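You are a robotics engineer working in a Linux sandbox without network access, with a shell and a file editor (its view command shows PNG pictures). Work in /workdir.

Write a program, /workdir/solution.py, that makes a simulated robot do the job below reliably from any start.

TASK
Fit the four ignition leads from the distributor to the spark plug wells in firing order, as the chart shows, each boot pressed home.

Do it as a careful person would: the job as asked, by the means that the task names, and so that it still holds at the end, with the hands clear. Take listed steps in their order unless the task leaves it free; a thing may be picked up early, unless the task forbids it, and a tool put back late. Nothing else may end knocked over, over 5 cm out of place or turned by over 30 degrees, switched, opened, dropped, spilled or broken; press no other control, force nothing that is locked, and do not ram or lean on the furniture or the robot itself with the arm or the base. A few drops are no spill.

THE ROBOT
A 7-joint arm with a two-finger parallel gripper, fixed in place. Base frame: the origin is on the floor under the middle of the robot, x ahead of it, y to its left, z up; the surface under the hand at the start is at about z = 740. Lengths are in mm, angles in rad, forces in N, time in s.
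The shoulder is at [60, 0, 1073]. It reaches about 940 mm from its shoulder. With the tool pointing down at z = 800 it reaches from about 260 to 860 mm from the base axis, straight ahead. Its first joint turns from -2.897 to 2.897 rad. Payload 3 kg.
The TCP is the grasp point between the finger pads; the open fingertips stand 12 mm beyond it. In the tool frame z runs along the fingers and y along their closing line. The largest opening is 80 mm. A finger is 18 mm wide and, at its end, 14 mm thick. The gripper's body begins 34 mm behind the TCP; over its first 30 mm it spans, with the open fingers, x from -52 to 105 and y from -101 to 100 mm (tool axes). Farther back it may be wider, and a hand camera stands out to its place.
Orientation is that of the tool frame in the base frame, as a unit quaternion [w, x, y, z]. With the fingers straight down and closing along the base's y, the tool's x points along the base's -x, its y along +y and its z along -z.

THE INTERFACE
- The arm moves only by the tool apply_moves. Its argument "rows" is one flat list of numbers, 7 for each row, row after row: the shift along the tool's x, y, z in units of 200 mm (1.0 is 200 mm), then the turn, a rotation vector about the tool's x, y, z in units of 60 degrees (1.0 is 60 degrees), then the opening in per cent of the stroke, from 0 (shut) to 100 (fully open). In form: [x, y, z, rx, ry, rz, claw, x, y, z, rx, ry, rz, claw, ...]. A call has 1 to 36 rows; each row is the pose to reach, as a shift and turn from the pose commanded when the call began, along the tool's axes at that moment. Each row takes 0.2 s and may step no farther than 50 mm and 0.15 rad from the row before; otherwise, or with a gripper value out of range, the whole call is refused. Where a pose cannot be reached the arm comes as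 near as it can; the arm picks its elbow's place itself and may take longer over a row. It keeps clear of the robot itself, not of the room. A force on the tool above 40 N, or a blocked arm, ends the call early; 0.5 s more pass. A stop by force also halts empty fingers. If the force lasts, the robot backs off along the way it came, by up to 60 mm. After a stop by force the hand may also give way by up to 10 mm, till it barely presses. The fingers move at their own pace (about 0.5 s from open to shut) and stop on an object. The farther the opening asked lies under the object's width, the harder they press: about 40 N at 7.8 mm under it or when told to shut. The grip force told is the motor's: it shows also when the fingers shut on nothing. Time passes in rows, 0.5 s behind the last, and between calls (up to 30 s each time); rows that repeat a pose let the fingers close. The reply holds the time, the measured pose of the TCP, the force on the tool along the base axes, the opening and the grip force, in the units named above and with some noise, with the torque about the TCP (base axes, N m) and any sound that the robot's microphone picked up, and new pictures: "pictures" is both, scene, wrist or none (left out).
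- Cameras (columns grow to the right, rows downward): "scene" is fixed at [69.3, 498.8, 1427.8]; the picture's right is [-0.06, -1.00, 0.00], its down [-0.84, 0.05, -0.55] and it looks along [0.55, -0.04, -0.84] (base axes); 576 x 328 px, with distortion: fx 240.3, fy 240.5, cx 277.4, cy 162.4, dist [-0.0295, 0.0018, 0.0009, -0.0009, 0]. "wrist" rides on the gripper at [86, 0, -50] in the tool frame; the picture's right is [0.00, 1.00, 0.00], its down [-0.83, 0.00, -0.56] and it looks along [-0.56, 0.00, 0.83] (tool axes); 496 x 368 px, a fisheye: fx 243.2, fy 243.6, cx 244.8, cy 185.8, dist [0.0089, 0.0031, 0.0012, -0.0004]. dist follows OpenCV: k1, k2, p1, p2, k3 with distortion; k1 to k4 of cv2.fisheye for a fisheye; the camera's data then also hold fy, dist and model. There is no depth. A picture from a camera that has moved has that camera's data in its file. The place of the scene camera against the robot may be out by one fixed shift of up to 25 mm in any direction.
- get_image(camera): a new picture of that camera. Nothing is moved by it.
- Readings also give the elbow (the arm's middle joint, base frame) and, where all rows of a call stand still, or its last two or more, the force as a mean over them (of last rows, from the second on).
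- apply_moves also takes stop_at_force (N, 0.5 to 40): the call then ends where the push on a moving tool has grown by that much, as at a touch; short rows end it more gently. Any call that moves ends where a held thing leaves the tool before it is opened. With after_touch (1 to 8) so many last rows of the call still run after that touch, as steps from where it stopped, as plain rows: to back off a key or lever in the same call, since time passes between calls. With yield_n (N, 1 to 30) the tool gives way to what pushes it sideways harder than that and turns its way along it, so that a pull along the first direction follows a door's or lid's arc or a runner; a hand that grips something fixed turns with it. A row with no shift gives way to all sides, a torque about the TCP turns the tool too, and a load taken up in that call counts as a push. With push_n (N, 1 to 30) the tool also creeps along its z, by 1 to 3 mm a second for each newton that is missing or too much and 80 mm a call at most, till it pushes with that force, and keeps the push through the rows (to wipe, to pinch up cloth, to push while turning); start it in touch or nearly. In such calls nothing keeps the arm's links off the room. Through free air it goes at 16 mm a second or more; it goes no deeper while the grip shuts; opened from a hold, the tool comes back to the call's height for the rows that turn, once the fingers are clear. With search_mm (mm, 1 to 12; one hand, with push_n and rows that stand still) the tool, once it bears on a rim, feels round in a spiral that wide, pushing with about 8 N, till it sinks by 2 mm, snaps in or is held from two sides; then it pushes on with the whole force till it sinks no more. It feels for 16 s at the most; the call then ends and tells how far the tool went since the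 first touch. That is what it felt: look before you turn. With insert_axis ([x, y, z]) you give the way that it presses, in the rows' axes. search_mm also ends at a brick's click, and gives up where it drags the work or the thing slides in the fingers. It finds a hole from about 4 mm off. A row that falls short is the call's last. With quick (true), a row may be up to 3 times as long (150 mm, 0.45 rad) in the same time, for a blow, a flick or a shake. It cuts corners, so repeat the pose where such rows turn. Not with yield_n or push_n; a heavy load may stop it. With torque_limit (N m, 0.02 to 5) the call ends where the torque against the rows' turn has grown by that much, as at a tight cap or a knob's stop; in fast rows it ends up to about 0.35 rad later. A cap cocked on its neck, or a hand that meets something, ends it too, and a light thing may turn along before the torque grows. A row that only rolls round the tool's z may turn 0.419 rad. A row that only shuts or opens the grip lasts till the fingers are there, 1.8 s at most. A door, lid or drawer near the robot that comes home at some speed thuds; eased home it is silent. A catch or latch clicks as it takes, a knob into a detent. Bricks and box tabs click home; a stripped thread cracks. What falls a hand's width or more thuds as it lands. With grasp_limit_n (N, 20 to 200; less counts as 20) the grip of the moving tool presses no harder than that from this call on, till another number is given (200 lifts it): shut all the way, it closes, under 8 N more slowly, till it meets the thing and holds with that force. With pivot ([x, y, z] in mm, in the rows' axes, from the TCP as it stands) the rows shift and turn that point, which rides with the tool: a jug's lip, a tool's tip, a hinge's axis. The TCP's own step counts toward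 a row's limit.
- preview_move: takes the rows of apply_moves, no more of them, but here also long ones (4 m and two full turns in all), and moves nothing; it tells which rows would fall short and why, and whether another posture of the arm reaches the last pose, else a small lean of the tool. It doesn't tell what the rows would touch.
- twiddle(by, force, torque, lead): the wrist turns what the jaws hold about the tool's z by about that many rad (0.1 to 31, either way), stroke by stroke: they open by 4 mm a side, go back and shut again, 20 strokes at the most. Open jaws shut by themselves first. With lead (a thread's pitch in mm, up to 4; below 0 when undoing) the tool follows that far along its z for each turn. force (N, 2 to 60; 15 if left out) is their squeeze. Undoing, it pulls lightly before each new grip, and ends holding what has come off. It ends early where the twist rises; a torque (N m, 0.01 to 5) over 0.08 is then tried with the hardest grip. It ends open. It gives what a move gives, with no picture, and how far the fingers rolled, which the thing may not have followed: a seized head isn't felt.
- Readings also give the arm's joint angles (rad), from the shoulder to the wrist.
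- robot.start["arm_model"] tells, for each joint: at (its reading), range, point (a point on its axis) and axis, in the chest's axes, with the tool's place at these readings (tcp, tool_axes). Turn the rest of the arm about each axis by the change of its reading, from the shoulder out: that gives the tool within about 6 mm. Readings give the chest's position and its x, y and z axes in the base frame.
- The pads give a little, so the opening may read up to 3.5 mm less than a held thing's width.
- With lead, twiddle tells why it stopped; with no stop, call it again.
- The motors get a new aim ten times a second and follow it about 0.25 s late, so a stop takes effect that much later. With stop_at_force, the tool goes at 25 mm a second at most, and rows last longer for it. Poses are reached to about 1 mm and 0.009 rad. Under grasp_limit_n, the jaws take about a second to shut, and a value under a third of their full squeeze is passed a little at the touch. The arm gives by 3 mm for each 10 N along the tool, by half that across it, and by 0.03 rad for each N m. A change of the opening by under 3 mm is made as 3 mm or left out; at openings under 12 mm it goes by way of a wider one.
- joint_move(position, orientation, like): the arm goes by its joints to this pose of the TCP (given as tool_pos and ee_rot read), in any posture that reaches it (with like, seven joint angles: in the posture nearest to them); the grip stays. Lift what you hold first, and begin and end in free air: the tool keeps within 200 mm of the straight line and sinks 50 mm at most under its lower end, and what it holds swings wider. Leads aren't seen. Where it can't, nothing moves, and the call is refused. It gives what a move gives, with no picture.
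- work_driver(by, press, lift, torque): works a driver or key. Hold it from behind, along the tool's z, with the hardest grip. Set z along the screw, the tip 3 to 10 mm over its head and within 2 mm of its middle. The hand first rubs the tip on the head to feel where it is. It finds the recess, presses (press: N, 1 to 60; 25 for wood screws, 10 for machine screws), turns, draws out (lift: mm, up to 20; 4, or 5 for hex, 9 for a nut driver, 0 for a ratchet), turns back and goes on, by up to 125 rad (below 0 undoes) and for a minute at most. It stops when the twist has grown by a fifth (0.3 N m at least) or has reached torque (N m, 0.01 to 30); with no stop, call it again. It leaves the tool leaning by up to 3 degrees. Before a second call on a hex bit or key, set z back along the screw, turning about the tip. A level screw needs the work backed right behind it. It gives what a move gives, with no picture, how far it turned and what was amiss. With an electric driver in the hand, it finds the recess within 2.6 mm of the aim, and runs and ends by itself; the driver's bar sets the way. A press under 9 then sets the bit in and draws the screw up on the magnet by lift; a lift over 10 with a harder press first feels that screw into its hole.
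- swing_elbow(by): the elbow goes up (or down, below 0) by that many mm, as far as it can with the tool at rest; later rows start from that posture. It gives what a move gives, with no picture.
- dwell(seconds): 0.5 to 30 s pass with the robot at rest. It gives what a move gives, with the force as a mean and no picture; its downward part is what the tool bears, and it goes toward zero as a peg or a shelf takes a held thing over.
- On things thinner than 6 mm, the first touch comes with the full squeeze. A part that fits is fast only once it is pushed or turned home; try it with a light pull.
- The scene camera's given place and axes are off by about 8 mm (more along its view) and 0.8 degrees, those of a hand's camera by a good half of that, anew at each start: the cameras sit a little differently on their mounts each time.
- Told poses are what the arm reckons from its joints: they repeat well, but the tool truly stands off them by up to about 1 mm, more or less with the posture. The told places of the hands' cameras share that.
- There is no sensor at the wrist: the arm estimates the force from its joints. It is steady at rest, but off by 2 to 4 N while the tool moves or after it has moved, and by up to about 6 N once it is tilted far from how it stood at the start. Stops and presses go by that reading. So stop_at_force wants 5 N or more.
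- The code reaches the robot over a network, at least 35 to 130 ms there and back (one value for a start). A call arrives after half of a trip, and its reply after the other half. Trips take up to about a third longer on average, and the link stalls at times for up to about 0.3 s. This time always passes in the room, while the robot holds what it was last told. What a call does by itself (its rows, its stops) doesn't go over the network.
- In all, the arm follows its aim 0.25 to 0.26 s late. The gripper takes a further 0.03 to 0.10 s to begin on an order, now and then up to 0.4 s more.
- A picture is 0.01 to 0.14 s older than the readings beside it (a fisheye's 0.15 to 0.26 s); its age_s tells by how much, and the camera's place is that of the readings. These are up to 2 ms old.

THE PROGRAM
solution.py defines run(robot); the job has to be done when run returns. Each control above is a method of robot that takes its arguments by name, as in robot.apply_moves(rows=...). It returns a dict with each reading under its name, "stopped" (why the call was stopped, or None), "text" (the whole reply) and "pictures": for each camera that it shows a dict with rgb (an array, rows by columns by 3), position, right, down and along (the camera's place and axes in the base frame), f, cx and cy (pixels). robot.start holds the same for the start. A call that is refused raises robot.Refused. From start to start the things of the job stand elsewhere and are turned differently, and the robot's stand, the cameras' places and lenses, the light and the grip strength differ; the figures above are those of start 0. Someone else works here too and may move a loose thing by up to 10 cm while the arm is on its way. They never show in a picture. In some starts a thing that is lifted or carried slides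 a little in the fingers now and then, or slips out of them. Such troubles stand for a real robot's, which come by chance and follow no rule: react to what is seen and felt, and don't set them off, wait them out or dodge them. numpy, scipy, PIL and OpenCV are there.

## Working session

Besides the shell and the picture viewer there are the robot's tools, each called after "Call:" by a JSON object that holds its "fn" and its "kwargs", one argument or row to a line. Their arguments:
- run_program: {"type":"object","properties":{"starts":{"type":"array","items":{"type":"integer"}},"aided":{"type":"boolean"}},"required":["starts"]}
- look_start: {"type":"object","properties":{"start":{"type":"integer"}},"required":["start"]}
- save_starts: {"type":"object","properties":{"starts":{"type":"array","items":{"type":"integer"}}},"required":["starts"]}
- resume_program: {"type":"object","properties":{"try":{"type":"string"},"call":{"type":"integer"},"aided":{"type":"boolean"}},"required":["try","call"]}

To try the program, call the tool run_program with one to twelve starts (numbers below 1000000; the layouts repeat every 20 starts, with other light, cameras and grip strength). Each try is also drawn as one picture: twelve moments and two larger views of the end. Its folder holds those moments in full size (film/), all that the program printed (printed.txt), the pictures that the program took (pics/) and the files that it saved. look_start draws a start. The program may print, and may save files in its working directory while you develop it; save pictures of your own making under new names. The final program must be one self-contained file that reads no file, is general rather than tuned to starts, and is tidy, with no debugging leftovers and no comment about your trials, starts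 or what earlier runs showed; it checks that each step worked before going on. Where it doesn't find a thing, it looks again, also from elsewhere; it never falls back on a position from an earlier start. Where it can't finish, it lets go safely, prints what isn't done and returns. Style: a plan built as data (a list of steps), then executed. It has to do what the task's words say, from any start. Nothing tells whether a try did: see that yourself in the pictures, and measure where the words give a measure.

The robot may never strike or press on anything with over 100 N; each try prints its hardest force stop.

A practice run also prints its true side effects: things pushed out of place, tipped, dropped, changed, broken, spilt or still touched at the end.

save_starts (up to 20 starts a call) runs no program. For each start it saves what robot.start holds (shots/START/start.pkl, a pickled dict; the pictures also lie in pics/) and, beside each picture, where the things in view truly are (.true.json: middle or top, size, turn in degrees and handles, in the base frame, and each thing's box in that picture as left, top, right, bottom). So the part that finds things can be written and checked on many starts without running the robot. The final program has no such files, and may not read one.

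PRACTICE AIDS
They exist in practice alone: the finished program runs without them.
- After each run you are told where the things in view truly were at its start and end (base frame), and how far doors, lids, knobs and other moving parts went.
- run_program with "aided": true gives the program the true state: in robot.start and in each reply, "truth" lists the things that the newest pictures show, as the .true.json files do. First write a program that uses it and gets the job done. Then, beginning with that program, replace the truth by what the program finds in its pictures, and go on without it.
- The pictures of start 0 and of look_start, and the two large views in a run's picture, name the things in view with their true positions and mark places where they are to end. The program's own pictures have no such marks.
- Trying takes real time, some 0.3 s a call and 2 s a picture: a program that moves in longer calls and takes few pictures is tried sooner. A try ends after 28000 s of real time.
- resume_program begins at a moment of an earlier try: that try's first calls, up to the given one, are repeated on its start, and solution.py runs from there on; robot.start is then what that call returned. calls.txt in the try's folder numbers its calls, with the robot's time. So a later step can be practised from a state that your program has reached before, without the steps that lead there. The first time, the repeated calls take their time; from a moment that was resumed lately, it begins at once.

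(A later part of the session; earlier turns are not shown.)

```bash
cd /workdir && cat src/f_arm.py src/g_plan.py
```

```text
# ---------------------------------------------------------------- the arm

class Lost(Trouble):
    """The held thing left the fingers."""


class Kinematics:
    """The arm's joints, for sorting out many poses at once."""

    def __init__(self, start):
        model, chest = start["arm_model"], np.array(start["chest position"])
        self.home = np.array(model["at"])
        self.low, self.high = np.array(model["range"]).T
        self.points, self.axes = np.array(model["point"]) + chest, unit(model["axis"])
        self.tcp, self.tool_axes = np.array(model["tcp"]) + chest, np.array(model["tool_axes"]).T
        self.shoulder = self.points[0]

    def forward(self, joints):
        rotation, shift = np.tile(np.eye(3), (len(joints), 1, 1)), np.zeros((len(joints), 3))
        points, axes = [], []
        for point, axis, angle in zip(self.points, self.axes, (joints - self.home).T[..., None, None]):
            points.append(rotation @ point + shift)
            axes.append(rotation @ axis)
            skew = np.cross(np.eye(3), axis)
            rotation = rotation @ (np.eye(3) + np.sin(angle) * skew + (1 - np.cos(angle)) * (skew @ skew))
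            shift = points[-1] - rotation @ point
        return rotation @ self.tcp + shift, rotation @ self.tool_axes, np.stack(points, 1), np.stack(axes, 1)

    def solve(self, places, axes, joints, rounds=30):
        """The joint angles for these poses that lie nearest to the given ones, and what error is left."""
        for _ in range(rounds):
            tcp, tool_axes, points, hinges = self.forward(joints)
            twist = np.cross(tool_axes, axes, axis=-2).sum(2) / 2
            cosine = (np.sum(tool_axes * axes, (1, 2)) - 1) / 2
            error = np.hstack([(places - tcp) / 300, unit(twist) * np.arctan2(norm(twist), cosine)[:, None]])
            lever = np.concatenate([np.cross(hinges, tcp[:, None] - points) / 300, hinges], 2)
            step = lever @ np.linalg.solve(lever.transpose(0, 2, 1) @ lever + 1e-3 * np.eye(6), error[..., None])
            joints = np.clip(joints + step[..., 0] / np.maximum(1, np.abs(step).max(1) / 0.4), self.low, self.high)
        return joints, norm(error)

    def ease(self, joints, error):
        """How far postures are from the joints' ends, a straight wrist or arm and a low elbow."""
        to_ends = np.minimum(joints - self.low, self.high - joints).min(1)
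        elbow = self.forward(joints)[2][:, 3, 2] - self.shoulder[2]
        room = np.min([to_ends, np.abs(joints[:, 5]), joints[:, 3] - 0.55, (elbow - 40) / 250], 0)
        return np.where(error < 0.01, np.minimum(room, 0.5), -1)

    def postures(self, places, axes, swivels=(0, -0.8, 0.8, -1.5, 1.5)):
        """For each path (a row of poses), the best posture to begin it in and its least ease on the way."""
        count = len(swivels)
        swivel = np.tile(swivels, len(places))
        places, axes = np.repeat(places, count, 0), np.repeat(axes, count, 0)
        bearing, _, _, heading = self.polar(places[:, 0], axes[:, 0]).T[:4]
        seeds = np.tile([0, 0, 0, 2.1, 0, 0.9, 0], (len(places), 1))
        seeds[:, :3] = np.column_stack([bearing - swivel, 0.2 + 0.45 * np.abs(swivel), swivel])
        seeds[:, 4], seeds[:, 6] = -0.7 * swivel, 0.4 * swivel - heading
        first, error = self.solve(places[:, 0], axes[:, 0], np.clip(seeds, self.low, self.high))
        joints, ease = first, self.ease(first, error)
        for knot in range(1, places.shape[1]):
            joints, error = self.solve(places[:, knot], axes[:, knot], joints, rounds=4)
            ease = np.minimum(ease, self.ease(joints, error))
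        best = (ease - 0.05 * np.abs(swivel)).reshape(-1, count).argmax(1) + np.arange(0, len(ease), count)
        return first[best], ease[best]

    def polar(self, places, axes):
        """Poses as bearing, reach and height round the shoulder, heading off the bearing, and tilt."""
        offset = places - self.shoulder
        bearing = azimuth_of(offset)
        heading = azimuth_of(-(turn(swing(axes[..., 2], -UP)) @ axes)[..., 0])
        tilt = rotvec_of(lean(heading, 0).transpose(0, 2, 1) @ axes)
        return np.column_stack([bearing, norm(offset[:, :2]), places[:, 2],
                                wrap(heading - bearing - np.pi / 4) + np.pi / 4, tilt])

    def arc(self, start, goal, count):
        """Poses from start to goal that go round the shoulder and keep the wrist within its turn."""
        ends = self.polar(np.array([start[0], goal[0]]), np.array([start[1], goal[1]]))
        way = np.linspace(*ends, count + 1)[1:]
        places = self.shoulder * [1, 1, 0] + way[:, 1:2] * level(way[:, 0]) + way[:, 2:3] * UP
        return list(zip(places, lean(way[:, 0] + way[:, 3], 0) @ turn(way[:, 4:])))


class Arm:
    """The robot's controls. A pose is a pair: the TCP's place and the tool's axes as columns."""

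    def __init__(self, robot):
        self.robot, self.reading = robot, robot.start
        self.kinematics = Kinematics(robot.start)
        self.opening = 80.0
        self.mount = np.zeros(6)

    @property
    def pose(self):
        w, x, y, z = self.reading["ee_rot"]
        return np.array(self.reading["tool_pos"], float), Rotation.from_quat([x, y, z, w]).as_matrix()

    @property
    def force(self):
        return np.array(self.reading.get("mean force", self.reading["contact_force"]), float)

    @property
    def joints(self):
        return np.array(self.reading["joint angles"], float)

    @property
    def width(self):
        return self.reading["gripper_width"]

    def offsets(self, path):
        """The shifts and turns, along the tool's axes, from the present pose to those of a path."""
        place, axes = self.pose
        offsets = [np.zeros(6)]
        for goal, goal_axes in path:
            short = rotvec_of(axes.T @ goal_axes)
            rotvec = min((short, short - 2 * np.pi * unit(short)), key=lambda r: norm(r - offsets[-1][3:]))
            offsets.append(np.concatenate([(goal - place) @ axes, rotvec]))
        return np.array(offsets)

    def rows(self, offsets):
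        scaled = np.column_stack([offsets / np.repeat([200, np.pi / 3], 3), np.full(len(offsets), self.opening / 0.8)])
        return scaled.ravel().tolist()

    def can_follow(self, path):
        offsets = self.offsets(path)[1:]
        offsets = offsets[np.unique(np.linspace(0, len(offsets) - 1, 36).round().astype(int))]
        try:
            reply = self.robot.preview_move(rows=self.rows(offsets))
        except self.robot.Refused as refusal:
            note("preview refused", refusal)  # DEV
            return False
        if "would fall short" in reply: note("preview", reply["text"][:200])  # DEV
        return "would fall short" not in reply

    def follow(self, path, step=40.0, swivel=0.13, rest=0, **options):
        """Go through these poses by at most step and swivel in a row; False if a touch ended it."""
        while True:
            knots, rows, owners = self.offsets(path), [], []
            for index, (start, goal) in enumerate(zip(knots, knots[1:])):
                change = goal - start
                count = int(np.ceil(max(norm(change[:3]) / step, norm(change[3:]) / swivel, 1)))
                rows += list(np.linspace(start, goal, count + 1)[1:])
                owners += [index] * count
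            room = 36 - rest
            rows = rows[:room]
            self.reading = self.robot.apply_moves(rows=self.rows(np.array(rows + rows[-1:] * rest)), **options)
            note_move(self, path)  # DEV
            if self.reading["stopped"]:
                return False
            if len(owners) <= room:
                return True
            path = path[owners[room]:]

    def travel(self, path, **options):
        """Follow a path through free air to its end."""
        if not self.follow(path, **options):
            if self.opening == 0 and self.width < 2:
                raise Lost("it left the fingers")
            raise Trouble(f"the arm was stopped: {self.reading['stopped']}")
        if norm(self.pose[0] - path[-1][0]) > 25:
            raise Trouble("the arm fell short")

    def swing_to(self, pose, joints):
        """Go by the joints to a pose, in this posture."""
        x, y, z, w = Rotation.from_matrix(pose[1]).as_quat().tolist()
        self.reading = self.robot.joint_move(position=pose[0].tolist(), orientation=[w, x, y, z], like=joints.tolist())
        note_move(self, [pose])  # DEV
        if self.reading["stopped"]:
            raise Trouble(f"the arm was stopped: {self.reading['stopped']}")

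    def settle(self, pose, within=0.5):
        """Close the last gap to a pose."""
        for _ in range(3):
            place, axes = self.pose
            if norm(place - pose[0]) < within and norm(rotvec_of(axes.T @ pose[1])) < 0.01:
                return
            self.travel([pose], step=5, rest=1)

    def shift(self, by, **options):
        place, axes = self.pose
        return self.follow([(place + by, axes)], **options)

    def set_jaws(self, opening):
        self.opening = opening
        self.shift(0, rest=2)

    def photo(self, camera="wrist"):
        reply = self.robot.get_image(camera=camera)
        picture = reply["pictures"][camera]
        note_picture(self, camera, picture, reply)  # DEV
        return View(picture, self.pose, self.width).remount(self.mount) if camera == "wrist" else View(picture)


# ---------------------------------------------------------------- planning moves

HIGH = 350.0  # a height of the TCP over the table that clears the chart and the fitted leads
GRIP_BACK = 19.0  # the fingers take a boot this far behind its shoulder
APPROACH = 60.0
HANG = np.array([54.0, 20.0])  # right of and ahead of a plug boot held upright hangs the other boot


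def stacked(paths):
    return np.array([[pose[0] for pose in path] for path in paths]), np.array([[pose[1] for pose in path] for path in paths])


def held_boot(kind, angle, offset):
    """A boot in the tool frame: at an angle to the fingers, its axis this far toward their tips."""
    axis = np.array([np.sin(angle), 0, np.cos(angle)])
    return Boot(kind, GRIP_BACK * axis - offset * hand_side(axis), axis)


def hand_side(axis):
    """The direction, in the tool frame, from a held boot's axis to the hand."""
    return np.sign(axis[0]) * unit([axis[2], 0, -axis[0]])


def way_out(held):
    """The direction, in the tool frame, in which the open hand leaves a boot."""
    return unit(hand_side(held.axis) - UP)


def poses_round(held, boot, step):
    """Tool poses all round a boot's axis in which it would sit in the hand as held does."""
    first, second = across(boot.axis)
    rolls = np.arange(0, 360, step)[:, None] * DEG
    closing = np.cos(rolls) * first + np.sin(rolls) * second
    outer = np.stack(np.broadcast_arrays(boot.axis, closing, np.cross(boot.axis, closing)), -1)
    axes = outer @ np.array([held.axis, [0, 1, 0], np.cross(held.axis, [0, 1, 0])])
    return boot.shoulder - axes @ held.shoulder, axes


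def aligned(axes, held, boot):
    """The tool pose, turned least from these axes, that puts the held boot where this boot is."""
    axes = turn(swing(axes @ held.axis, boot.axis)) @ axes
    return boot.shoulder - axes @ held.shoulder, axes


def swept(distance, places, axes, parts, way):
    """The clearance at these poses and at three more along a way from each."""
    return np.array([clearance(distance, places + share * way, axes, parts) for share in (0, 0.25, 0.6, 1)])


def shortfall(gap, wanted):
    return np.maximum(wanted - gap, 0)


@dataclass
class Option:
    """One way to hold a boot at one end of a move."""
    held: Boot
    pose: tuple
    cost: float


@dataclass
class Move:
    """A planned move of a boot: the posture and pose to begin in, the grasp and the way from there."""
    held: Boot
    ready: tuple
    grasp: tuple
    carry: list
    end: tuple
    cost: float
    joints: np.ndarray = None

    @property
    def path(self):
        return [self.ready, self.grasp] + self.carry + [self.end]


class Planner:
    def __init__(self, arm, room):
        self.arm, self.room, self.kinematics = arm, room, arm.kinematics

    def within_reach(self, options, limit=500):
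        """The cheapest options that the arm reaches, dearer where it has to strain."""
        options = sorted(options, key=lambda option: option.cost)[:limit]
        if not options:
            return []
        _, ease = self.kinematics.postures(*stacked([[option.pose] for option in options]), swivels=(0, -1.2, 1.2))
        return [Option(option.held, option.pose, option.cost + 30 * shortfall(room, 0.3))
                for option, room in zip(options, ease) if room > 0.08]

    def grasps(self, lead, boot, holds):
        """The ways to take a boot in these holds."""
        room = self.room
        fingers, body = hand_balls(jaw_opening(boot.kind))
        hand = np.concatenate([fingers, body])
        boots, cables, own = room.boot_distance(but=boot), room.cable_distance(but=lead), ball_distance([lead.cable_balls()])
        options = []
        for held, hold_cost in holds:
            places, axes = poses_round(held, boot, 7.5)
            way = APPROACH * axes @ way_out(held)
            body_gap = swept(room.solid_distance, places, axes, body, way).min(0)
            free = (body_gap > 3) & (swept(room.solid_distance, places, axes, fingers, way).min(0) > 2.5)
            places, axes, way = places[free], axes[free], way[free]
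            cost = (hold_cost + shortfall(body_gap[free], 8)
                    + 6 * shortfall(swept(boots, places, axes, hand, way).min(0), 4)
                    + 1.5 * shortfall(swept(own, places, axes, hand, way), 3).sum(0)
                    + 0.3 * shortfall(swept(cables, places, axes, body, way), 5).sum(0)
                    + 3 * shortfall(clearance(cables, places, axes, fingers), 3))
            options += [Option(held, pose, price) for *pose, price in zip(places, axes, cost)]
        return self.within_reach(options)

    def seatings(self, lead, seat, holds):
        """The ways to hold a boot, in these holds, as it goes down into its seat."""
        room = self.room
        fingers, body = hand_balls(2 * seat.kind.radius + 6)
        hand = np.concatenate([fingers, body])
        boots, cables = room.boot_distance(but=lead.boots[seat.kind]), room.cable_distance(but=lead)
        options = []
        for held in holds:
            places, axes = poses_round(held, seat, 7.5)
            way = 40 * axes @ way_out(held)
            gap = clearance(room.solid_distance, places, axes, body)
            cost = (shortfall(gap, 15) + shortfall(clearance(room.solid_distance, places + way, axes, body), 5) / 4
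                    + 8 * shortfall(clearance(boots, places, axes, hand), 4)
                    + 0.25 * shortfall(swept(cables, places, axes, hand, 110 * UP), 8).sum(0))
            options += [Option(held, pose, price) for *pose, price, free in zip(places, axes, cost, gap > 4) if free]
        return self.within_reach(options)

    def through(self, *poses):
        """A path through these poses; the middle leg, which may be long, gets more knots."""
        return [pose for leg, ends in enumerate(zip(poses, poses[1:]))
                for pose in self.kinematics.arc(*ends, 10 if leg == 2 else 3)]

    def free_carry(self, grasp, seating, landing):
        """The way of a loose lead's plug boot to its well, setting the other boot down on the cover."""
        (start, start_axes), (end, end_axes) = grasp.pose, seating.pose
        high = self.room.table + HIGH
        outward = (start - self.kinematics.shoulder) * [1, 1, 0]
        raised = start - unit(outward) * shortfall(560, norm(outward)) + UP * (high - 40 - start[2])
        upright = turn(0.6 * swing(start_axes @ grasp.held.axis, -UP)) @ start_axes
        ahead = unit(end_axes[:, 2] * [1, 1, 0])
        over = landing - HANG[0] * np.cross(ahead, UP) - HANG[1] * ahead
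        hover = end + UP * (grasp.held.kind.tip_length + 7)
        return self.through(grasp.pose, (start + 70 * UP, start_axes), (raised, upright),
                            (over + UP * (high - over[2]), end_axes), (over + UP * (hover[2] - over[2]), end_axes),
                            (hover, end_axes))

    def tethered_carry(self, grasp, seating, anchor):
        """The way of a boot to its seat, over the other leads as far as its own cable lets it."""
        (start, start_axes), (end, end_axes) = grasp.pose, seating.pose

        def raised(place):
            return place + UP * (anchor.tail[2] + np.sqrt(max(235 ** 2 - norm((place - anchor.tail)[:2]) ** 2, 60 ** 2)) - place[2])

        top = max([end[2] + 45] + [lead.line[:, 2].max() + 45 for lead in self.room.leads if anchor not in lead.boots.values()])
        hover = end + UP * (grasp.held.kind.tip_length + 7)
        return self.through(grasp.pose, (start + 30 * UP, start_axes), (np.minimum(raised(start), [1e4, 1e4, top]), start_axes),
                            (np.minimum(raised(end), [1e4, 1e4, top]), end_axes), (hover, end_axes))

    def winding(self, options, anchor):
        """For each option: the wrist's heading, and how far round from straight ahead the cable's fixed end lies."""
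        places, axes = (array[:, 0] for array in stacked([[option.pose] for option in options]))
        bearing, _, _, heading = self.kinematics.polar(places, axes).T[:4]
        facing = bearing + heading + np.pi * (options[0].held.axis[0] < 0)
        return facing, wrap(azimuth_of(anchor.tail - places) - facing)

    def best_moves(self, pairs, carry):
        """Moves for the cheapest pairs of options that the arm can go through, the best first."""
        moves = []
        for cost, grasp, end in sorted(pairs, key=lambda pair: pair[0]):
            alike = [move for move in moves if move.held is grasp.held
                     and np.sum(move.grasp[1] * grasp.pose[1]) + np.sum(move.end[1] * end.pose[1]) > 5.9
                     and norm(move.end[0] - end.pose[0]) < 40]
            if not alike:
                ready = grasp.pose[0] + APPROACH * grasp.pose[1] @ way_out(grasp.held), grasp.pose[1]
                moves.append(Move(grasp.held, ready, grasp.pose, carry(grasp, end), end.pose, cost))
            if len(moves) == 60:
                break
        if not moves:
            return []
        joints, ease = self.kinematics.postures(*stacked([move.path for move in moves]), swivels=span(-1.6, 1.6, 0.4))
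        for move, posture, room in zip(moves, joints, ease):
            places, axes = stacked([move.carry])
            gap = clearance(self.room.solid_distance, places[0], axes[0], hand_balls(0)[1]).min()
            move.joints = posture
            move.cost += 60 * shortfall(room, 0.3) if room > 0.05 and gap > 3 else np.inf
        return sorted((move for move in moves if np.isfinite(move.cost)), key=lambda move: move.cost)

    def fittings(self, lead, seat, anchor, landing):
        """Moves that take a lead's boot to its seat; anchor is its other boot if that is seated."""
        boot = lead.boots[seat.kind]
        angles = (40, 45) if anchor is None else (30, 40, 50, 60, -30, -40, -50, -60, -75)
        holds = [(held_boot(boot.kind, angle * DEG, offset), abs(abs(angle) - 40) / 5 + offset / 2)
                 for angle in angles for offset in (2, 7.3)]
        grasps = self.grasps(lead, boot, holds)
        seatings = self.seatings(lead, seat, {grasp.held: None for grasp in grasps})
        note("   options", len(grasps), min([g.cost for g in grasps] + [999]), len(seatings), min([g.cost for g in seatings] + [999]))  # DEV
        pairs = []
        for held, _ in holds:
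            starts, ends = ([option for option in options if option.held is held] for options in (grasps, seatings))
            if not starts or not ends:
                continue
            cost = np.add.outer([option.cost for option in starts], [option.cost for option in ends])
            if anchor is None:
                cost += [40 * abs(wrap(azimuth_of(end.pose[1][:, 2]) - landing[1])) for end in ends]
            else:
                (facing, aside), (end_facing, end_aside) = self.winding(starts, anchor), self.winding(ends, anchor)
                sweep = wrap((end_facing + end_aside)[None] - (facing + aside)[:, None])
                spin = end_facing[None] - facing[:, None]
                cost += 25 * (shortfall(1.3, np.abs(aside))[:, None] + shortfall(1.3, np.abs(aside[:, None] + sweep - spin)))
                cost += 2 * np.abs(spin - 2 * sweep)
            pairs += [(cost[i, j], starts[i], ends[j]) for i, j in np.argwhere(cost < cost.min() + 60)]
        if anchor is None:
            return self.best_moves(pairs, lambda grasp, end: self.free_carry(grasp, end, landing[0]))
        return self.best_moves(pairs, lambda grasp, end: self.tethered_carry(grasp, end, anchor))

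    def route_gap(self, route):
        """The least gap between the hand or forearm and anything, along straight ways between postures."""
        joints = np.concatenate([np.linspace(a, b, 4 + int(np.abs(b - a).max() / 0.04)) for a, b in zip(route, route[1:])])
        places, axes, points, _ = self.kinematics.forward(joints)
        distance = self.room.any_distance()
        hand = np.concatenate(hand_balls(self.arm.opening))
        to_column = norm((carried(places, axes, hand) - self.kinematics.shoulder)[..., :2]) - hand[:, 3] - 110
        return min(clearance(distance, places, axes, hand).min(), to_column.min(),
                   distance(np.linspace(points[:, 3], points[:, 5], 5)).min() - 75)

    def routes(self, goal):
        """Ways through free air to a posture, as lists of postures, the best first."""
        kinematics, start = self.kinematics, self.arm.joints
        ends = np.array([start, goal])
        places, axes, _, _ = kinematics.forward(ends)
        bearing, reach, _, heading = kinematics.polar(places, axes).T[:4]
        above = kinematics.shoulder * [1, 1, 0] + np.clip(reach, 400, 650)[:, None] * level(bearing)
        above[:, 2] = np.maximum(places[:, 2], self.room.table + HIGH)
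        raised = kinematics.solve(above, axes, ends)[0]
        plain = kinematics.postures(above[:, None] + 30 * UP, lean(bearing + np.clip(heading, -1.6, 3.1), 0)[:, None], (0,))[0]
        routes = [[goal], [raised[1], goal], [raised[0], goal], [*raised, goal], [raised[0], *plain, raised[1], goal]]
        wanted = min(30, self.route_gap([start, start]) - 2, self.route_gap([goal, goal]) - 2)
        return sorted(routes, key=lambda route: shortfall(self.route_gap([start] + route), wanted) + 0.1 * len(route))

    def viewpoints(self, target, eye, axes=None):
        """Poses, each with its posture, that show a target from as near to this eye point as may be."""
        bearing = azimuth_of(eye - self.kinematics.shoulder)
        angles = lattice(span(-100, 180, 20) * DEG, span(-50, 30, 10) * DEG) if axes is None else np.zeros((1, 2))
        axes = lean(bearing + angles[:, 0], angles[:, 1:]) if axes is None else axes[None]
        shifts = lattice((0, -50, -100, -160, -230, 60, 130), (0, 40, 90, 150, -50)) @ np.array([level(bearing), UP])
        eyes, axes = np.repeat(eye + shifts, len(axes), 0), np.tile(axes, (len(shifts), 1, 1))
        places = eyes - axes @ CAMERA_PLACE
        askew = np.arccos(np.clip(np.sum(unit(target - eyes) * (axes @ CAMERA_SIGHT), 1), -1, 1))
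        cost = np.add.outer(norm(shifts) / 100, np.abs(angles + [0, 0.3]) @ [0.2, 0.2]).ravel() + 3 * askew ** 2
        cost += shortfall(clearance(self.room.any_distance(), places, axes, np.concatenate(hand_balls(80))), 25)
        cost += shortfall(norm((places - 150 * axes[..., 2] - self.kinematics.shoulder)[:, :2]), 290) / 20
        for batch in np.array_split(np.argsort(cost), 1 + len(cost) // 60):
            joints, ease = self.kinematics.postures(places[batch, None], axes[batch, None], (0, -0.8, 0.8))
            for index, posture in zip(batch[ease > 0.15], joints[ease > 0.15]):
                if cost[index] < 8:
                    yield (places[index], axes[index]), posture


def jaw_opening(kind):
    return 2 * kind.radius + 13
```

```bash
cd /workdir && cat src/h_job.py dev/hooks.py build.py
```

```text
# ---------------------------------------------------------------- the job

LANDINGS = {1: (60, 10, 0), 3: (60, 10, 0), 4: (24, 30, 30), 2: (45, 0, 0)}


class Job:
    def __init__(self, robot):
        self.arm = Arm(robot)
        self.room = self.planner = None
        self.seats = {}  # (cylinder, kind) -> the boot as it sits when home
        self.home = set()  # the keys of the seats that hold their boot
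        self.lead_of = {}  # cylinder -> its lead, once one end is home
        self.firing_order = []

    # -- getting about

    def reach(self, pose, joints):
        """Bring the empty hand through free air to a pose, in this posture."""
        arm = self.arm
        for skip in range(4):
            route = [arm.joints] + self.planner.routes(joints)[skip]
            stops = np.concatenate([np.linspace(a, b, 2 + int(np.abs((b - a) * [1, 1, 1, 1, 0.7, 1, 0.35]).max() / 1.2))[1:]
                                    for a, b in zip(route, route[1:])])
            poses = list(zip(*arm.kinematics.forward(stops)[:2]))[:-1] + [pose]
            try:
                for stop, posture in zip(poses, stops):
                    arm.swing_to(stop, posture)
                return
            except arm.robot.Refused as refusal:
                note("   refused", refusal, posture)  # DEV
                continue
        raise Trouble("the arm found no way")

    def look(self, target, eye, axes=None):
        for pose, joints in self.planner.viewpoints(target, eye, axes):
            self.reach(pose, joints)
            return self.arm.photo()
        raise Trouble("there is no place to look from")

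    def look_round(self, sights):
        """Views of (target, eye) pairs in the engine frame."""
        return [self.look(*self.room.engine.world(pair)) for pair in sights]

    # -- steps

    def find_engine(self):
        arm = self.arm
        guess, _ = max((spot_engine(arm.photo(camera)) for camera in ("wrist", "scene")), key=lambda found: found[1])
        self.room = Room(guess)
        self.planner = Planner(arm, self.room)
        views = self.look_round([((0, 40, 0), (0, -20, 330))])
        self.room = self.planner.room = Room(spot_engine(views[0])[0])
        engine = self.room.engine
        for heading, tilt, distance in ((-70, -10, 220), (0, -40, 190), (60, 0, 210), (130, -25, 200)):
            axes, target = lean(engine.azimuth + heading * DEG, tilt * DEG), engine.world([0, 40, 10])
            views.append(self.look(target, target - distance * axes @ CAMERA_SIGHT, axes))
        views += self.look_round([((-330, 30, -60), (-170, -40, 230)), ((-380, 30, -60), (-380, -90, 220)),
                                  ((330, 30, -60), (170, -40, 230)), ((380, 30, -60), (380, -90, 220))])
        arm.mount, engine, sockets = calibrate(views, engine)
        self.room.engine, self.room.chart, self.room.chart_half_width = engine, spot_chart(views, engine), 212.0
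        chart = self.room.chart
        views.append(self.look(chart.world([0, 30, 60]), chart.world([0, -230, 270]), lean(chart.azimuth, 15 * DEG)))
        self.firing_order = read_chart(views, chart)
        first = collared_tower(views, sockets[4:])
        for place, cylinder in enumerate(self.firing_order):
            self.seats[cylinder, PLUG] = Boot(PLUG, sockets[cylinder - 1], -UP)
            self.seats[cylinder, PIN] = Boot(PIN, sockets[4 + (first + place) % 4], -UP)
        self.list_loose_leads(views)

    def list_loose_leads(self, views):
        room = self.room
        sight = Sight(views, room.engine)
        places = room.engine.world(lattice(span(-620, 620, 5), span(-330, 330, 5), [-60]))
        boots = sight.boots_among(places[room.engine_distance(places) > 0])
        room.leads = list(self.lead_of.values())
        for plug in (boot for boot in boots if boot.kind is PLUG):
            lead = Lead({PLUG: plug}, sight.trace(plug))
            pins = [boot for boot in boots if boot.kind is PIN and norm(boot.tail - lead.line[-1]) < 30]
            if pins:
                lead.boots[PIN] = pins[0]
            room.leads.append(lead)
        note_state(self, "loose")  # DEV

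    def study(self, boot, views=()):
        """Look at a boot closely from two sides; gives it as it now stands."""
        middle = boot.at(-12)
        toward = azimuth_of(self.arm.kinematics.shoulder - middle)
        views = list(views) + [self.look(middle, middle + 130 * level(toward + side) + 150 * UP) for side in (-1.2, 1.2)]
        sight = Sight(views, self.room.engine)
        boots = sight.boots_among(middle + lattice(span(-130, 130, 5), span(-130, 130, 5), (0, 8)), [boot.kind])
        if not boots:
            raise Trouble(f"the {boot.kind.name} is not where it was")
        return min(boots, key=lambda found: norm(found.at(-12) - middle)), sight

    def take(self, move):
        arm = self.arm
        note("  move", "cost", move.cost, "alpha", np.arcsin(move.held.axis[0]) / DEG, move.held.shoulder, *[(self.room.engine.local(p[0]).round().tolist(), (x[0] + x[3] - self.room.engine.azimuth).item() // DEG, (x[4:6] // DEG).tolist()) for p in (move.grasp, move.end) for x in arm.kinematics.polar(p[0][None], p[1][None])])  # DEV
        arm.set_jaws(jaw_opening(move.held.kind))
        self.reach(move.ready, move.joints)
        if not arm.can_follow(move.path):
            raise Trouble("the arm can't go that way")
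        arm.photo()
        arm.travel([(move.grasp[0] + 12 * move.grasp[1] @ way_out(move.held), move.grasp[1])], step=15)
        arm.follow([move.grasp], step=4, stop_at_force=10)
        arm.photo()
        boot = move.held.out_of(move.grasp)
        arm.set_jaws(0)
        if arm.width < 5:
            raise Trouble("the fingers closed on nothing")
        held = boot.into(arm.pose)
        held.shoulder[1], held.axis = 0, unit(held.axis * [1, 0, 1])
        return held

    def push_in(self, held, seat):
        arm, length = self.arm, seat.kind.tip_length
        home, axes = aligned(arm.pose[1], held, seat)
        arm.photo()
        note_truth("held", held.out_of(arm.pose))  # DEV
        ahead, side = np.cross(axes[:, 1], UP), axes[:, 1]
        spots = lattice(span(-6, 6, 1.5), span(-3, 3, 1.5))
        for forward, sideways in spots[np.argsort(norm(spots * [1, 2.1]), kind="stable")][:19]:
            mouth = home + forward * ahead + sideways * side + length * UP
            arm.settle((mouth + 2.5 * UP, axes))
            entered = arm.follow([(mouth - 6 * UP, axes)], step=2, stop_at_force=7)
            note("  try", forward, sideways, entered, arm.pose[0] - mouth)  # DEV
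            if entered or arm.pose[0][2] < mouth[2] - 3.5:
                break
            arm.shift(4 * UP)
        else:
            raise Trouble("the boot found no way in")
        for beyond in (4.5, 7.5):
            left = arm.pose[0][2] - home[2]
            arm.shift(-UP * (left + beyond - 0.22 * max(arm.force[2], 0)), step=2.5, rest=2, stop_at_force=36)
            snapped = "snap" in arm.reading["text"]
            note("  press", arm.pose[0] - home, snapped)  # DEV
            if snapped:
                break
        arm.shift(UP * 0.2 * max(arm.force[2], 0))
        if not snapped and arm.pose[0][2] > home[2] + 1.5:
            raise Trouble("the boot did not go home")

    def let_go(self, held):
        arm = self.arm
        arm.set_jaws(2 * held.kind.radius + 8)
        place, axes = arm.pose
        ways = 75 * unit([axes @ way_out(held), -axes[:, 2], UP - axes[:, 2], UP])
        hand = np.concatenate(hand_balls(arm.opening))
        for way in ways:
            if clearance(self.room.solid_distance, (place + way)[None], axes[None], hand)[0] > 5 and arm.can_follow([(place + way, axes)]):
                break
        arm.shift(way, step=15, rest=1)

    def watch_leads(self, views=()):
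        """Look over the engine and bring the places of the leads on it up to date."""
        room = self.room
        self.arm.set_jaws(80)
        views = list(views) + self.look_round([((20, 40, 70), (190, -110, 250)), ((0, 50, 70), (0, -130, 330)),
                                               ((-20, 40, 70), (-190, -110, 250)), ((0, 70, 70), (0, 70, 380))])
        sight = Sight(views, room.engine)
        for cylinder, lead in self.lead_of.items():
            plug = lead.boots[PLUG]
            if (cylinder, PIN) not in self.home:
                places = plug.shoulder + lattice(span(-150, 150, 5), span(-150, 150, 5), span(-60, 60, 5))
                places = places[room.engine_distance(places) > 4]
                end = sight.trace(plug)[-1]
                pins = sight.boots_among(places, [PIN])
                if not pins:
                    raise Trouble("the lead's free end is not in sight")
                lead.boots[PIN] = min(pins, key=lambda pin: norm(pin.tail - end))
                note("  free", room.engine.local(lead.boots[PIN].tip), lead.boots[PIN].axis @ room.engine.axes, "gap", norm(lead.boots[PIN].tail - end))  # DEV
                note_truth("free", lead.boots[PIN])  # DEV
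            lead.line = sight.trace(plug, lead.boots[PIN])
        note_state(self, "watch")  # DEV

    def seat_plug(self, cylinder):
        room, seat = self.room, self.seats[cylinder, PLUG]
        u, v, heading = LANDINGS[cylinder]
        landing = seat.shoulder + room.engine.axes @ [u, v, 0], room.engine.azimuth + heading * DEG
        loose = [lead for lead in room.leads if lead not in self.lead_of.values()]
        loose.sort(key=lambda lead: norm(lead.boots[PLUG].shoulder - self.arm.kinematics.shoulder) - 3 * lead.line[:, 2].max())
        for lead in loose:
            if self.planner.fittings(lead, seat, None, landing):
                break
        else:
            raise Trouble("no lead can be taken")
        lead.boots[PLUG], sight = self.study(lead.boots[PLUG])
        note_truth("study", lead.boots[PLUG])  # DEV
        boot = lead.boots[PLUG]
        if abs(boot.axis[2]) < 0.07 and boot.at(-12)[2] < room.table + 12:
            boot.axis, boot.shoulder[2] = unit(boot.axis * [1, 1, 0]), room.table + boot.kind.radius
        lead.line = sight.trace(boot)
        move = self.planner.fittings(lead, seat, None, landing)[0]
        held = self.take(move)
        self.arm.travel(move.carry[:-6], step=30, swivel=0.1, rest=3)
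        self.arm.photo()
        self.arm.travel(move.carry[-6:], step=14)
        self.push_in(held, seat)
        self.home.add((cylinder, PLUG))
        lead.boots, lead.line = {PLUG: seat}, np.concatenate([seat.at(-span(34, 190, 8)), landing[0] + span(0, 190, 8)[:, None] * UP])
        self.lead_of[cylinder] = lead
        self.let_go(held)

    def seat_pin(self, cylinder):
        lead, seat = self.lead_of[cylinder], self.seats[cylinder, PIN]
        self.watch_leads([self.arm.photo()])
        moves = self.planner.fittings(lead, seat, lead.boots[PLUG], None)
        if not moves:
            raise Trouble("the boot can't be taken")
        move = moves[0]
        held = self.take(move)
        self.arm.travel(move.carry[:6], step=20, swivel=0.1)
        self.arm.photo("scene")
        self.arm.travel(move.carry[6:-3], step=20, swivel=0.1)
        self.arm.photo()
        self.arm.travel(move.carry[-3:], step=14)
        self.push_in(held, seat)
        self.home.add((cylinder, PIN))
        lead.boots[PIN] = seat
        plug = lead.boots[PLUG]
        share = span(0, 1, 1 / 43)[:, None]
        lead.line = plug.tail + (seat.tail - plug.tail) * (1 - np.cos(np.pi * share)) / 2 + 135 * np.sin(np.pi * share) * UP
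        self.let_go(held)
        self.arm.photo()


def run(robot):
    job = Job(robot)
    job.find_engine()
    for cylinder in job.firing_order:
        for step in (job.seat_plug, job.seat_pin):
            TAG[0] = f"{step.__name__}{cylinder}"; note("STEP", TAG[0])  # DEV
            try:
                step(cylinder)
            except Trouble as trouble:
                print(step.__name__, cylinder, trouble)
                return
    job.watch_leads()
import pickle, time
LOG=[]; TAG=['']
def fmt(x):
    if isinstance(x,np.ndarray): return np.array2string(x,precision=2 if np.abs(x).max(initial=0)<10 else 1,suppress_small=True,max_line_width=250)
    if isinstance(x,(float,np.floating)): return f'{x:.2f}'
    return str(x)
OFFLINE=__name__=='lib'
def note(*a):
    s=' '.join(fmt(x) for x in a)
    if OFFLINE: print(s)
    else: open('notes.txt','a').write(s+'\n')
def note_move(arm,path):
    r=arm.reading
    note('   mv',r['t'],path[-1][0],'err',arm.pose[0]-path[-1][0],'F',arm.force.round(1),'w',arm.width,'q',np.array(r['joint angles']),(r['stopped'] or '')[:90],'HEARD '+str(r.get('heard')) if 'heard' in r['text'] else '')
def note_picture(arm,camera,picture,reply):
    d=dict(picture); d['rgb']=cv2.imencode('.png',np.asarray(d['rgb']))[1]
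    note('   pic',len(LOG),camera,TAG[0])
    LOG.append(reply.get('truth'))
    pickle.dump(dict(picture=d,camera=camera,pose=arm.pose,width=arm.width,mount=arm.mount.copy(),truth=reply.get('truth'),tag=TAG[0],t=arm.reading['t']),open('pics.pkl','ab'))
def read_log(folder):
    f=open(folder+'/pics.pkl','rb'); out=[]
    while True:
        try: d=pickle.load(f)
        except EOFError: return out
        d['picture']['rgb']=cv2.imdecode(d['picture']['rgb'],1)
        v=View(d['picture'],d['pose'],d['width']).remount(d['mount']) if d['camera']=='wrist' else View(d['picture'])
        v.tag=d['tag']; v.t=d['t']; v.truth=d.get('truth'); out.append(v)

def note_truth(tag,boot):
    T=[t for x in LOG[-1:] if x for t in x if ('spark' if boot.kind is PLUG else 'distributor') in t['name']]
    c=boot.at(-3 if boot.kind is PLUG else -9.5)
    if T:
        t=min(T,key=lambda t:norm(c-t['centre'])); note('  truth',tag,'est-true',c-t['centre'],'tilt',np.arccos(-boot.axis[2])/DEG,t.get('tilt'),'yaw',t.get('yaw'))
def note_state(job,tag):
    pickle.dump(dict(tag=tag,n=len(LOG),engine=(job.room.engine.origin,job.room.engine.azimuth),chart=(job.room.chart.origin,job.room.chart.azimuth),mount=job.arm.mount,
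        leads=[({k.name:(b.shoulder,b.axis) for k,b in l.boots.items()},l.line) for l in job.room.leads]),open('state.pkl','ab'))
"""python build.py [dev|final] [extra files...]: joins src/ into solution.py (or lib.py for offline use)"""
import sys,glob,re
mode=sys.argv[1]; extra=sys.argv[2:]
text=''.join(open(f).read() for f in sorted(glob.glob('/workdir/src/*.py')))
if mode=='final':
    text=''.join(l for l in text.splitlines(True) if not l.rstrip().endswith('# DEV'))
else:
    text+='\n'+open('/workdir/dev/hooks.py').read()+''.join('\n'+open(f).read() for f in extra)
open('/workdir/lib.py' if mode=='lib' else '/workdir/solution.py','w').write(text.rstrip()+'\n')
```

```bash
cd /workdir && sed -n '/^STEP/,$p' runs/010_start8/notes.txt | cut -c1-200
```

```text
STEP seat_plug1
   options 0 999 0 999
   options 2 3.65 59 0.00
   mv 38.80 [540.2  68.  850.1] err [ 0.28  0.53 -0.09] F [-2.8 -0.3  1.4] w 80.00 q [ 0.16  0.23 -0.01  2.45  0.01  0.47  1.22]  
   pic 12 wrist seat_plug1
   mv 43.20 [544.7 -18.6 850.1] err [0.54 0.71 0.21] F [-2.4 -0.7  0.4] w 80.00 q [-0.09  0.22  0.05  2.45 -0.02  0.47 -1.21]  
   pic 13 wrist seat_plug1
    found plug boot [ 381.5 -107.8  -59.6] [-0.34 -0.94  0.04] 0.89
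  truth study est-true [-0.54 -0.27  0.55] tilt 90.26 90 yaw -65.00
   options 2 3.65 59 0.00
  move cost 18.18 alpha 40.00 [ 6.6  0.  19.2] ([387.0, -88.0, -53.0], -21.0, [0.0, 50.0]) ([-123.0, -8.0, 19.0], 0.0, [0.0, -40.0])
   mv 45.40 [545.2 -17.9 850.3] err [0. 0. 0.] F [-2.4 -0.7  0.4] w 32.30 q [-0.09  0.22  0.05  2.45 -0.02  0.47 -1.2 ]  
   mv 47.60 [586.7  52.8 924.5] err [0.25 0.77 0.08] F [-2.9 -0.7 -0.3] w 32.30 q [-0.2   0.41  0.37  1.88 -0.23  1.35 -0.64]  
   mv 49.50 [ 583.    38.1 1090. ] err [-0.47  0.56 -0.03] F [-1.3  0.   2. ] w 32.30 q [-0.31  0.59  0.67  1.32 -0.44  2.22 -0.09]  
   mv 50.90 [583.   38.1 811.2] err [-0.07  0.76  0.59] F [-2.1 -0.3  3.1] w 32.30 q [-0.28  0.94  0.56  1.5  -0.55  1.75  0.05]  
   pic 14 wrist seat_plug1
   mv 52.40 [564.6  29.6 767.7] err [-0.37 -0.6  -0.41] F [-1.2  1.5  2.3] w 32.30 q [-0.3   0.96  0.54  1.58 -0.58  1.65  0.06]  
   mv 53.50 [560.   27.5 756.8] err [0.73 0.63 0.87] F [-2.3  0.8  3.1] w 32.30 q [-0.29  0.98  0.53  1.58 -0.58  1.63  0.07]  
   pic 15 wrist seat_plug1
   mv 54.90 [560.7  28.1 757.7] err [ 0.3  0.  -0.4] F [-2.1  1.8  3.4] w 11.50 q [-0.29  0.98  0.53  1.58 -0.58  1.63  0.07]  
   mv 62.70 [ 259.4  439.2 1090. ] err [ 46.5 -23.2  -3.9] F [-1.7  0.   0.4] w 11.50 q [ 0.13 -0.68  1.01  2.63  0.86  0.4  -0.27]  
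   mv 64.20 [ 259.4  439.2 1090. ] err [ 0.   -0.05 -0.23] F [-1.   0.6  0.2] w 11.50 q [ 0.26 -0.68  1.02  2.67  0.78  0.29 -0.12]  
   pic 16 wrist seat_plug1
   mv 69.80 [257.1 445.5 863.8] err [-0.7  -0.45  0.27] F [-1.3  1.  -1.1] w 17.80 q [-1.04 -0.46  2.37  2.73  0.22 -0.5   0.47]  
   pic 17 wrist seat_plug1
  truth held est-true [ 0.91 -0.49 -1.09] tilt 0.11 1 yaw -45.00
   mv 70.80 [256.8 445.1 860.5] err [ 0.25 -0.44 -0.63] F [-1.7  2.2 -0.8] w 17.80 q [-1.06 -0.47  2.38  2.73  0.21 -0.52  0.48]  
   mv 71.70 [256.8 445.1 860.5] err [ 0.35 -0.34  0.47] F [-1.1  1.7 -0.6] w 17.80 q [-1.04 -0.46  2.37  2.73  0.21 -0.5   0.47]  
   mv 72.70 [256.8 445.1 860.5] err [ 0.15  0.26 -0.23] F [-2.1  0.3  0. ] w 17.80 q [-1.05 -0.47  2.38  2.73  0.21 -0.51  0.48]  
   mv 74.10 [256.8 445.1 852. ] err [-0.55  0.26  4.77] F [-1.9  0.7  2.9] w 17.80 q [-1.06 -0.48  2.39  2.73  0.2  -0.52  0.49] stopped in row 5: the force on the tool changed by as much as was asked
  try 0.00 0.00 False [-0.55  0.26 -1.23]
   mv 74.90 [256.2 445.4 860.8] err [0.4 0.  0.4] F [-1.2  0.5  0. ] w 17.80 q [-1.05 -0.47  2.37  2.73  0.21 -0.51  0.48]  
   mv 75.80 [255.7 444.1 860.5] err [ 0.51  0.42 -0.73] F [-1.2  0.6 -0.4] w 17.80 q [-1.04 -0.47  2.37  2.73  0.21 -0.5   0.48]  
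   mv 76.80 [255.7 444.1 860.5] err [-0.89 -0.08  0.27] F [-2.   1.5  1.5] w 17.80 q [-1.03 -0.47  2.36  2.73  0.22 -0.51  0.48]  
   mv 77.80 [255.7 444.1 860.5] err [ 0.31 -0.68  0.27] F [-2.3  1.  -1.5] w 17.80 q [-1.04 -0.47  2.37  2.73  0.21 -0.52  0.48]  
   mv 79.20 [255.7 444.1 852. ] err [-0.19 -0.08  4.87] F [-2.1 -0.3  0.7] w 17.80 q [-1.06 -0.48  2.38  2.73  0.2  -0.52  0.5 ] stopped in row 4: the force on the tool changed by as much as was asked
  try -1.50 0.00 False [-0.19 -0.08 -1.13]
   mv 79.90 [255.5 444.  860.9] err [ 0.2  0.  -0.6] F [-0.2  0.7  0.1] w 17.80 q [-1.04 -0.47  2.37  2.73  0.21 -0.52  0.49]  
   mv 80.90 [257.8 446.2 860.5] err [-0.02  0.4   0.87] F [-0.6 -0.3  0.2] w 17.80 q [-1.05 -0.47  2.37  2.73  0.2  -0.51  0.48]  
   mv 81.80 [257.8 446.2 860.5] err [-0.02  0.5  -0.23] F [-1.7  1.3  1.5] w 17.80 q [-1.05 -0.47  2.37  2.72  0.2  -0.5   0.48]  
   mv 82.80 [257.8 446.2 860.5] err [ 0.78 -0.9  -0.13] F [-0.6  1.5  0. ] w 17.80 q [-1.04 -0.48  2.37  2.73  0.21 -0.51  0.48]  
   mv 84.40 [257.8 446.2 852. ] err [ 0.78 -0.5   3.47] F [ 0.8 -0.1  1.4] w 17.80 q [-1.07 -0.49  2.38  2.72  0.19 -0.52  0.5 ] stopped in row 5: the force on the tool changed by as much as was asked
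  try 1.50 0.00 False [ 0.78 -0.5  -2.53]
   mv 85.20 [258.6 445.7 859.5] err [-0.9  0.7 -0.2] F [-0.5  0.  -1. ] w 17.80 q [-1.05 -0.48  2.37  2.73  0.19 -0.51  0.5 ]  
   mv 86.10 [254.6 443.  860.5] err [-0.33 -0.32 -0.13] F [0.1 1.1 0.3] w 17.80 q [-1.03 -0.47  2.36  2.74  0.21 -0.52  0.49]  
   mv 87.60 [254.6 443.  852. ] err [-0.13 -0.32  4.97] F [-2.6  0.9  0.6] w 17.80 q [-1.03 -0.48  2.37  2.73  0.21 -0.52  0.5 ] stopped in row 5: the force on the tool changed by as much as was asked
  try -3.00 0.00 False [-0.13 -0.32 -1.03]
   mv 88.40 [254.5 442.7 861. ] err [-0.1  0.3  0.1] F [-0.5  2.1  0.5] w 17.80 q [-1.02 -0.47  2.35  2.74  0.21 -0.51  0.49]  
   mv 89.50 [258.9 447.3 860.5] err [ 0.52  0.25 -0.53] F [-1.4  1.2 -0.4] w 17.80 q [-1.04 -0.48  2.36  2.72  0.19 -0.5   0.49]  
   mv 90.50 [258.9 447.3 860.5] err [-0.38  0.05 -0.03] F [ 0.  -0.3 -1.2] w 17.80 q [-1.04 -0.48  2.36  2.72  0.2  -0.5   0.49]  
   mv 92.30 [258.9 447.3 852. ] err [ 0.62 -0.95  2.87] F [ 0.1  1.7 -0.1] w 17.80 q [-1.07 -0.49  2.38  2.72  0.17 -0.52  0.52] stopped in row 5: the force on the tool changed by as much as was asked
  try 3.00 0.00 False [ 0.62 -0.95 -3.13]
   mv 93.00 [259.5 446.3 858.9] err [-0.2  0.2 -0.3] F [-1.5  0.9 -0.5] w 17.80 q [-1.06 -0.48  2.37  2.72  0.18 -0.51  0.51]  
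   mv 94.00 [257.8 444.1 860.5] err [-0.21  0.43  0.77] F [-0.5  1.9  0.4] w 17.80 q [-1.03 -0.47  2.35  2.73  0.2  -0.5   0.49]  
   mv 94.90 [257.8 444.1 860.5] err [-0.21  0.33 -0.53] F [-1.5  1.6  0.9] w 17.80 q [-1.03 -0.48  2.35  2.73  0.19 -0.51  0.5 ]  
   mv 95.90 [257.8 444.1 860.5] err [-0.71 -0.47  0.17] F [-2.   1.3  0.7] w 17.80 q [-1.03 -0.48  2.35  2.73  0.19 -0.52  0.5 ]  
   mv 97.40 [257.8 444.1 852. ] err [0.09 0.13 4.57] F [0.4 0.7 0.7] w 17.80 q [-1.07 -0.48  2.37  2.73  0.16 -0.52  0.51] stopped in row 5: the force on the tool changed by as much as was asked; the 
  try 0.00 -1.50 False [ 0.09  0.13 -1.43]
   mv 98.10 [257.9 444.2 860.6] err [ 0.1  0.  -0.4] F [-0.3  0.3 -0.9] w 17.80 q [-1.05 -0.47  2.36  2.73  0.17 -0.51  0.5 ]  
   mv 99.10 [255.7 446.2 860.5] err [-0.5  -0.7   0.67] F [ 0.5  2.1 -1.3] w 17.80 q [-1.02 -0.48  2.35  2.73  0.2  -0.5   0.5 ]  
   mv 100.00 [255.7 446.2 860.5] err [-0.3   0.4  -0.43] F [-1.1  1.5 -0.7] w 17.80 q [-1.02 -0.48  2.35  2.73  0.2  -0.5   0.5 ]  
   mv 101.00 [255.7 446.2 860.5] err [0.8  0.1  0.57] F [-0.7  2.7 -1.4] w 17.80 q [-1.02 -0.48  2.35  2.73  0.2  -0.5   0.5 ]  
   mv 102.30 [255.7 446.2 852. ] err [ 0.7  -0.    4.87] F [-1.   1.   0.1] w 17.80 q [-1.03 -0.49  2.36  2.72  0.19 -0.51  0.51] stopped in row 4: the force on the tool changed by as much as was aske
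  try 0.00 1.50 False [ 0.7  -0.   -1.13]
   mv 103.10 [256.4 446.2 860.9] err [-0.1 -0.1 -0.1] F [-2.2  1.5 -0.5] w 17.80 q [-1.02 -0.48  2.35  2.73  0.2  -0.5   0.5 ]  
   mv 104.00 [256.7 443.  860.5] err [0.05 0.28 0.17] F [ 0.3  1.2 -0.2] w 17.80 q [-1.02 -0.48  2.34  2.73  0.19 -0.51  0.5 ]  
   mv 105.40 [256.7 443.  852. ] err [-0.55 -0.22  4.77] F [-0.3  2.2  2.4] w 17.80 q [-1.05 -0.48  2.37  2.74  0.16 -0.53  0.52] stopped in row 4: the force on the tool changed by as much as was aske
  try -1.50 -1.50 False [-0.55 -0.22 -1.23]
   mv 106.20 [256.2 442.8 860.8] err [-0.1  0.3  0.1] F [-2.1  0.3 -0.9] w 17.80 q [-1.04 -0.47  2.35  2.74  0.17 -0.52  0.51]  
   mv 107.10 [254.6 445.1 860.5] err [ 0.77 -0.24  0.07] F [-0.6 -0.2  0. ] w 17.80 q [-1.01 -0.48  2.34  2.73  0.2  -0.51  0.51]  
   mv 108.10 [254.6 445.1 860.5] err [0.07 0.16 0.07] F [-0.7  0.5  0.1] w 17.80 q [-1.02 -0.47  2.34  2.73  0.19 -0.5   0.51]  
   mv 109.60 [254.6 445.1 852. ] err [-0.23 -0.04  4.97] F [-0.8 -0.2  1.8] w 17.80 q [-1.03 -0.48  2.35  2.73  0.18 -0.5   0.52] stopped in row 5: the force on the tool changed by as much as was aske
  try -1.50 1.50 False [-0.23 -0.04 -1.03]
   mv 110.40 [254.4 445.1 861. ] err [-0.1  0.1  0. ] F [-1.6  1.2  0.7] w 17.80 q [-1.01 -0.47  2.34  2.73  0.19 -0.49  0.51]  
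   mv 111.30 [258.9 445.1 860.5] err [-0.38 -0.33  0.17] F [0.  1.3 0.7] w 17.80 q [-1.03 -0.48  2.34  2.73  0.18 -0.51  0.51]  
   mv 112.30 [258.9 445.1 860.5] err [0.22 0.27 0.07] F [-2.   1.4 -0.5] w 17.80 q [-1.03 -0.48  2.34  2.73  0.17 -0.5   0.51]  
   mv 113.80 [258.9 445.1 852. ] err [ 0.82  0.77 -0.33] F [0.4 3.1 2.7] w 17.80 q [-1.06 -0.52  2.37  2.72  0.16 -0.53  0.54]  
  try 1.50 -1.50 True [ 0.82  0.77 -6.33]
   mv 117.00 [259.7 445.9 826.1] err [-0.5  -0.4   9.47] F [-0.1 -0.8 25. ] w 17.80 q [-1.03 -0.62  2.33  2.7   0.05 -0.59  0.71]  
  press [2.45 0.36 5.57] False
   mv 118.10 [259.2 445.5 828. ] err [-0.1   0.2   6.07] F [ 0.4 -1.8 27.4] w 17.80 q [-1.02 -0.63  2.33  2.7   0.06 -0.58  0.71]  
  press [2.35 0.56 4.07] False
   mv 118.90 [259.1 445.7 839.6] err [-0.1   0.   -5.68] F [ 0.  -0.8 14.8] w 17.80 q [-1.02 -0.63  2.33  2.7   0.06 -0.57  0.71]  
```

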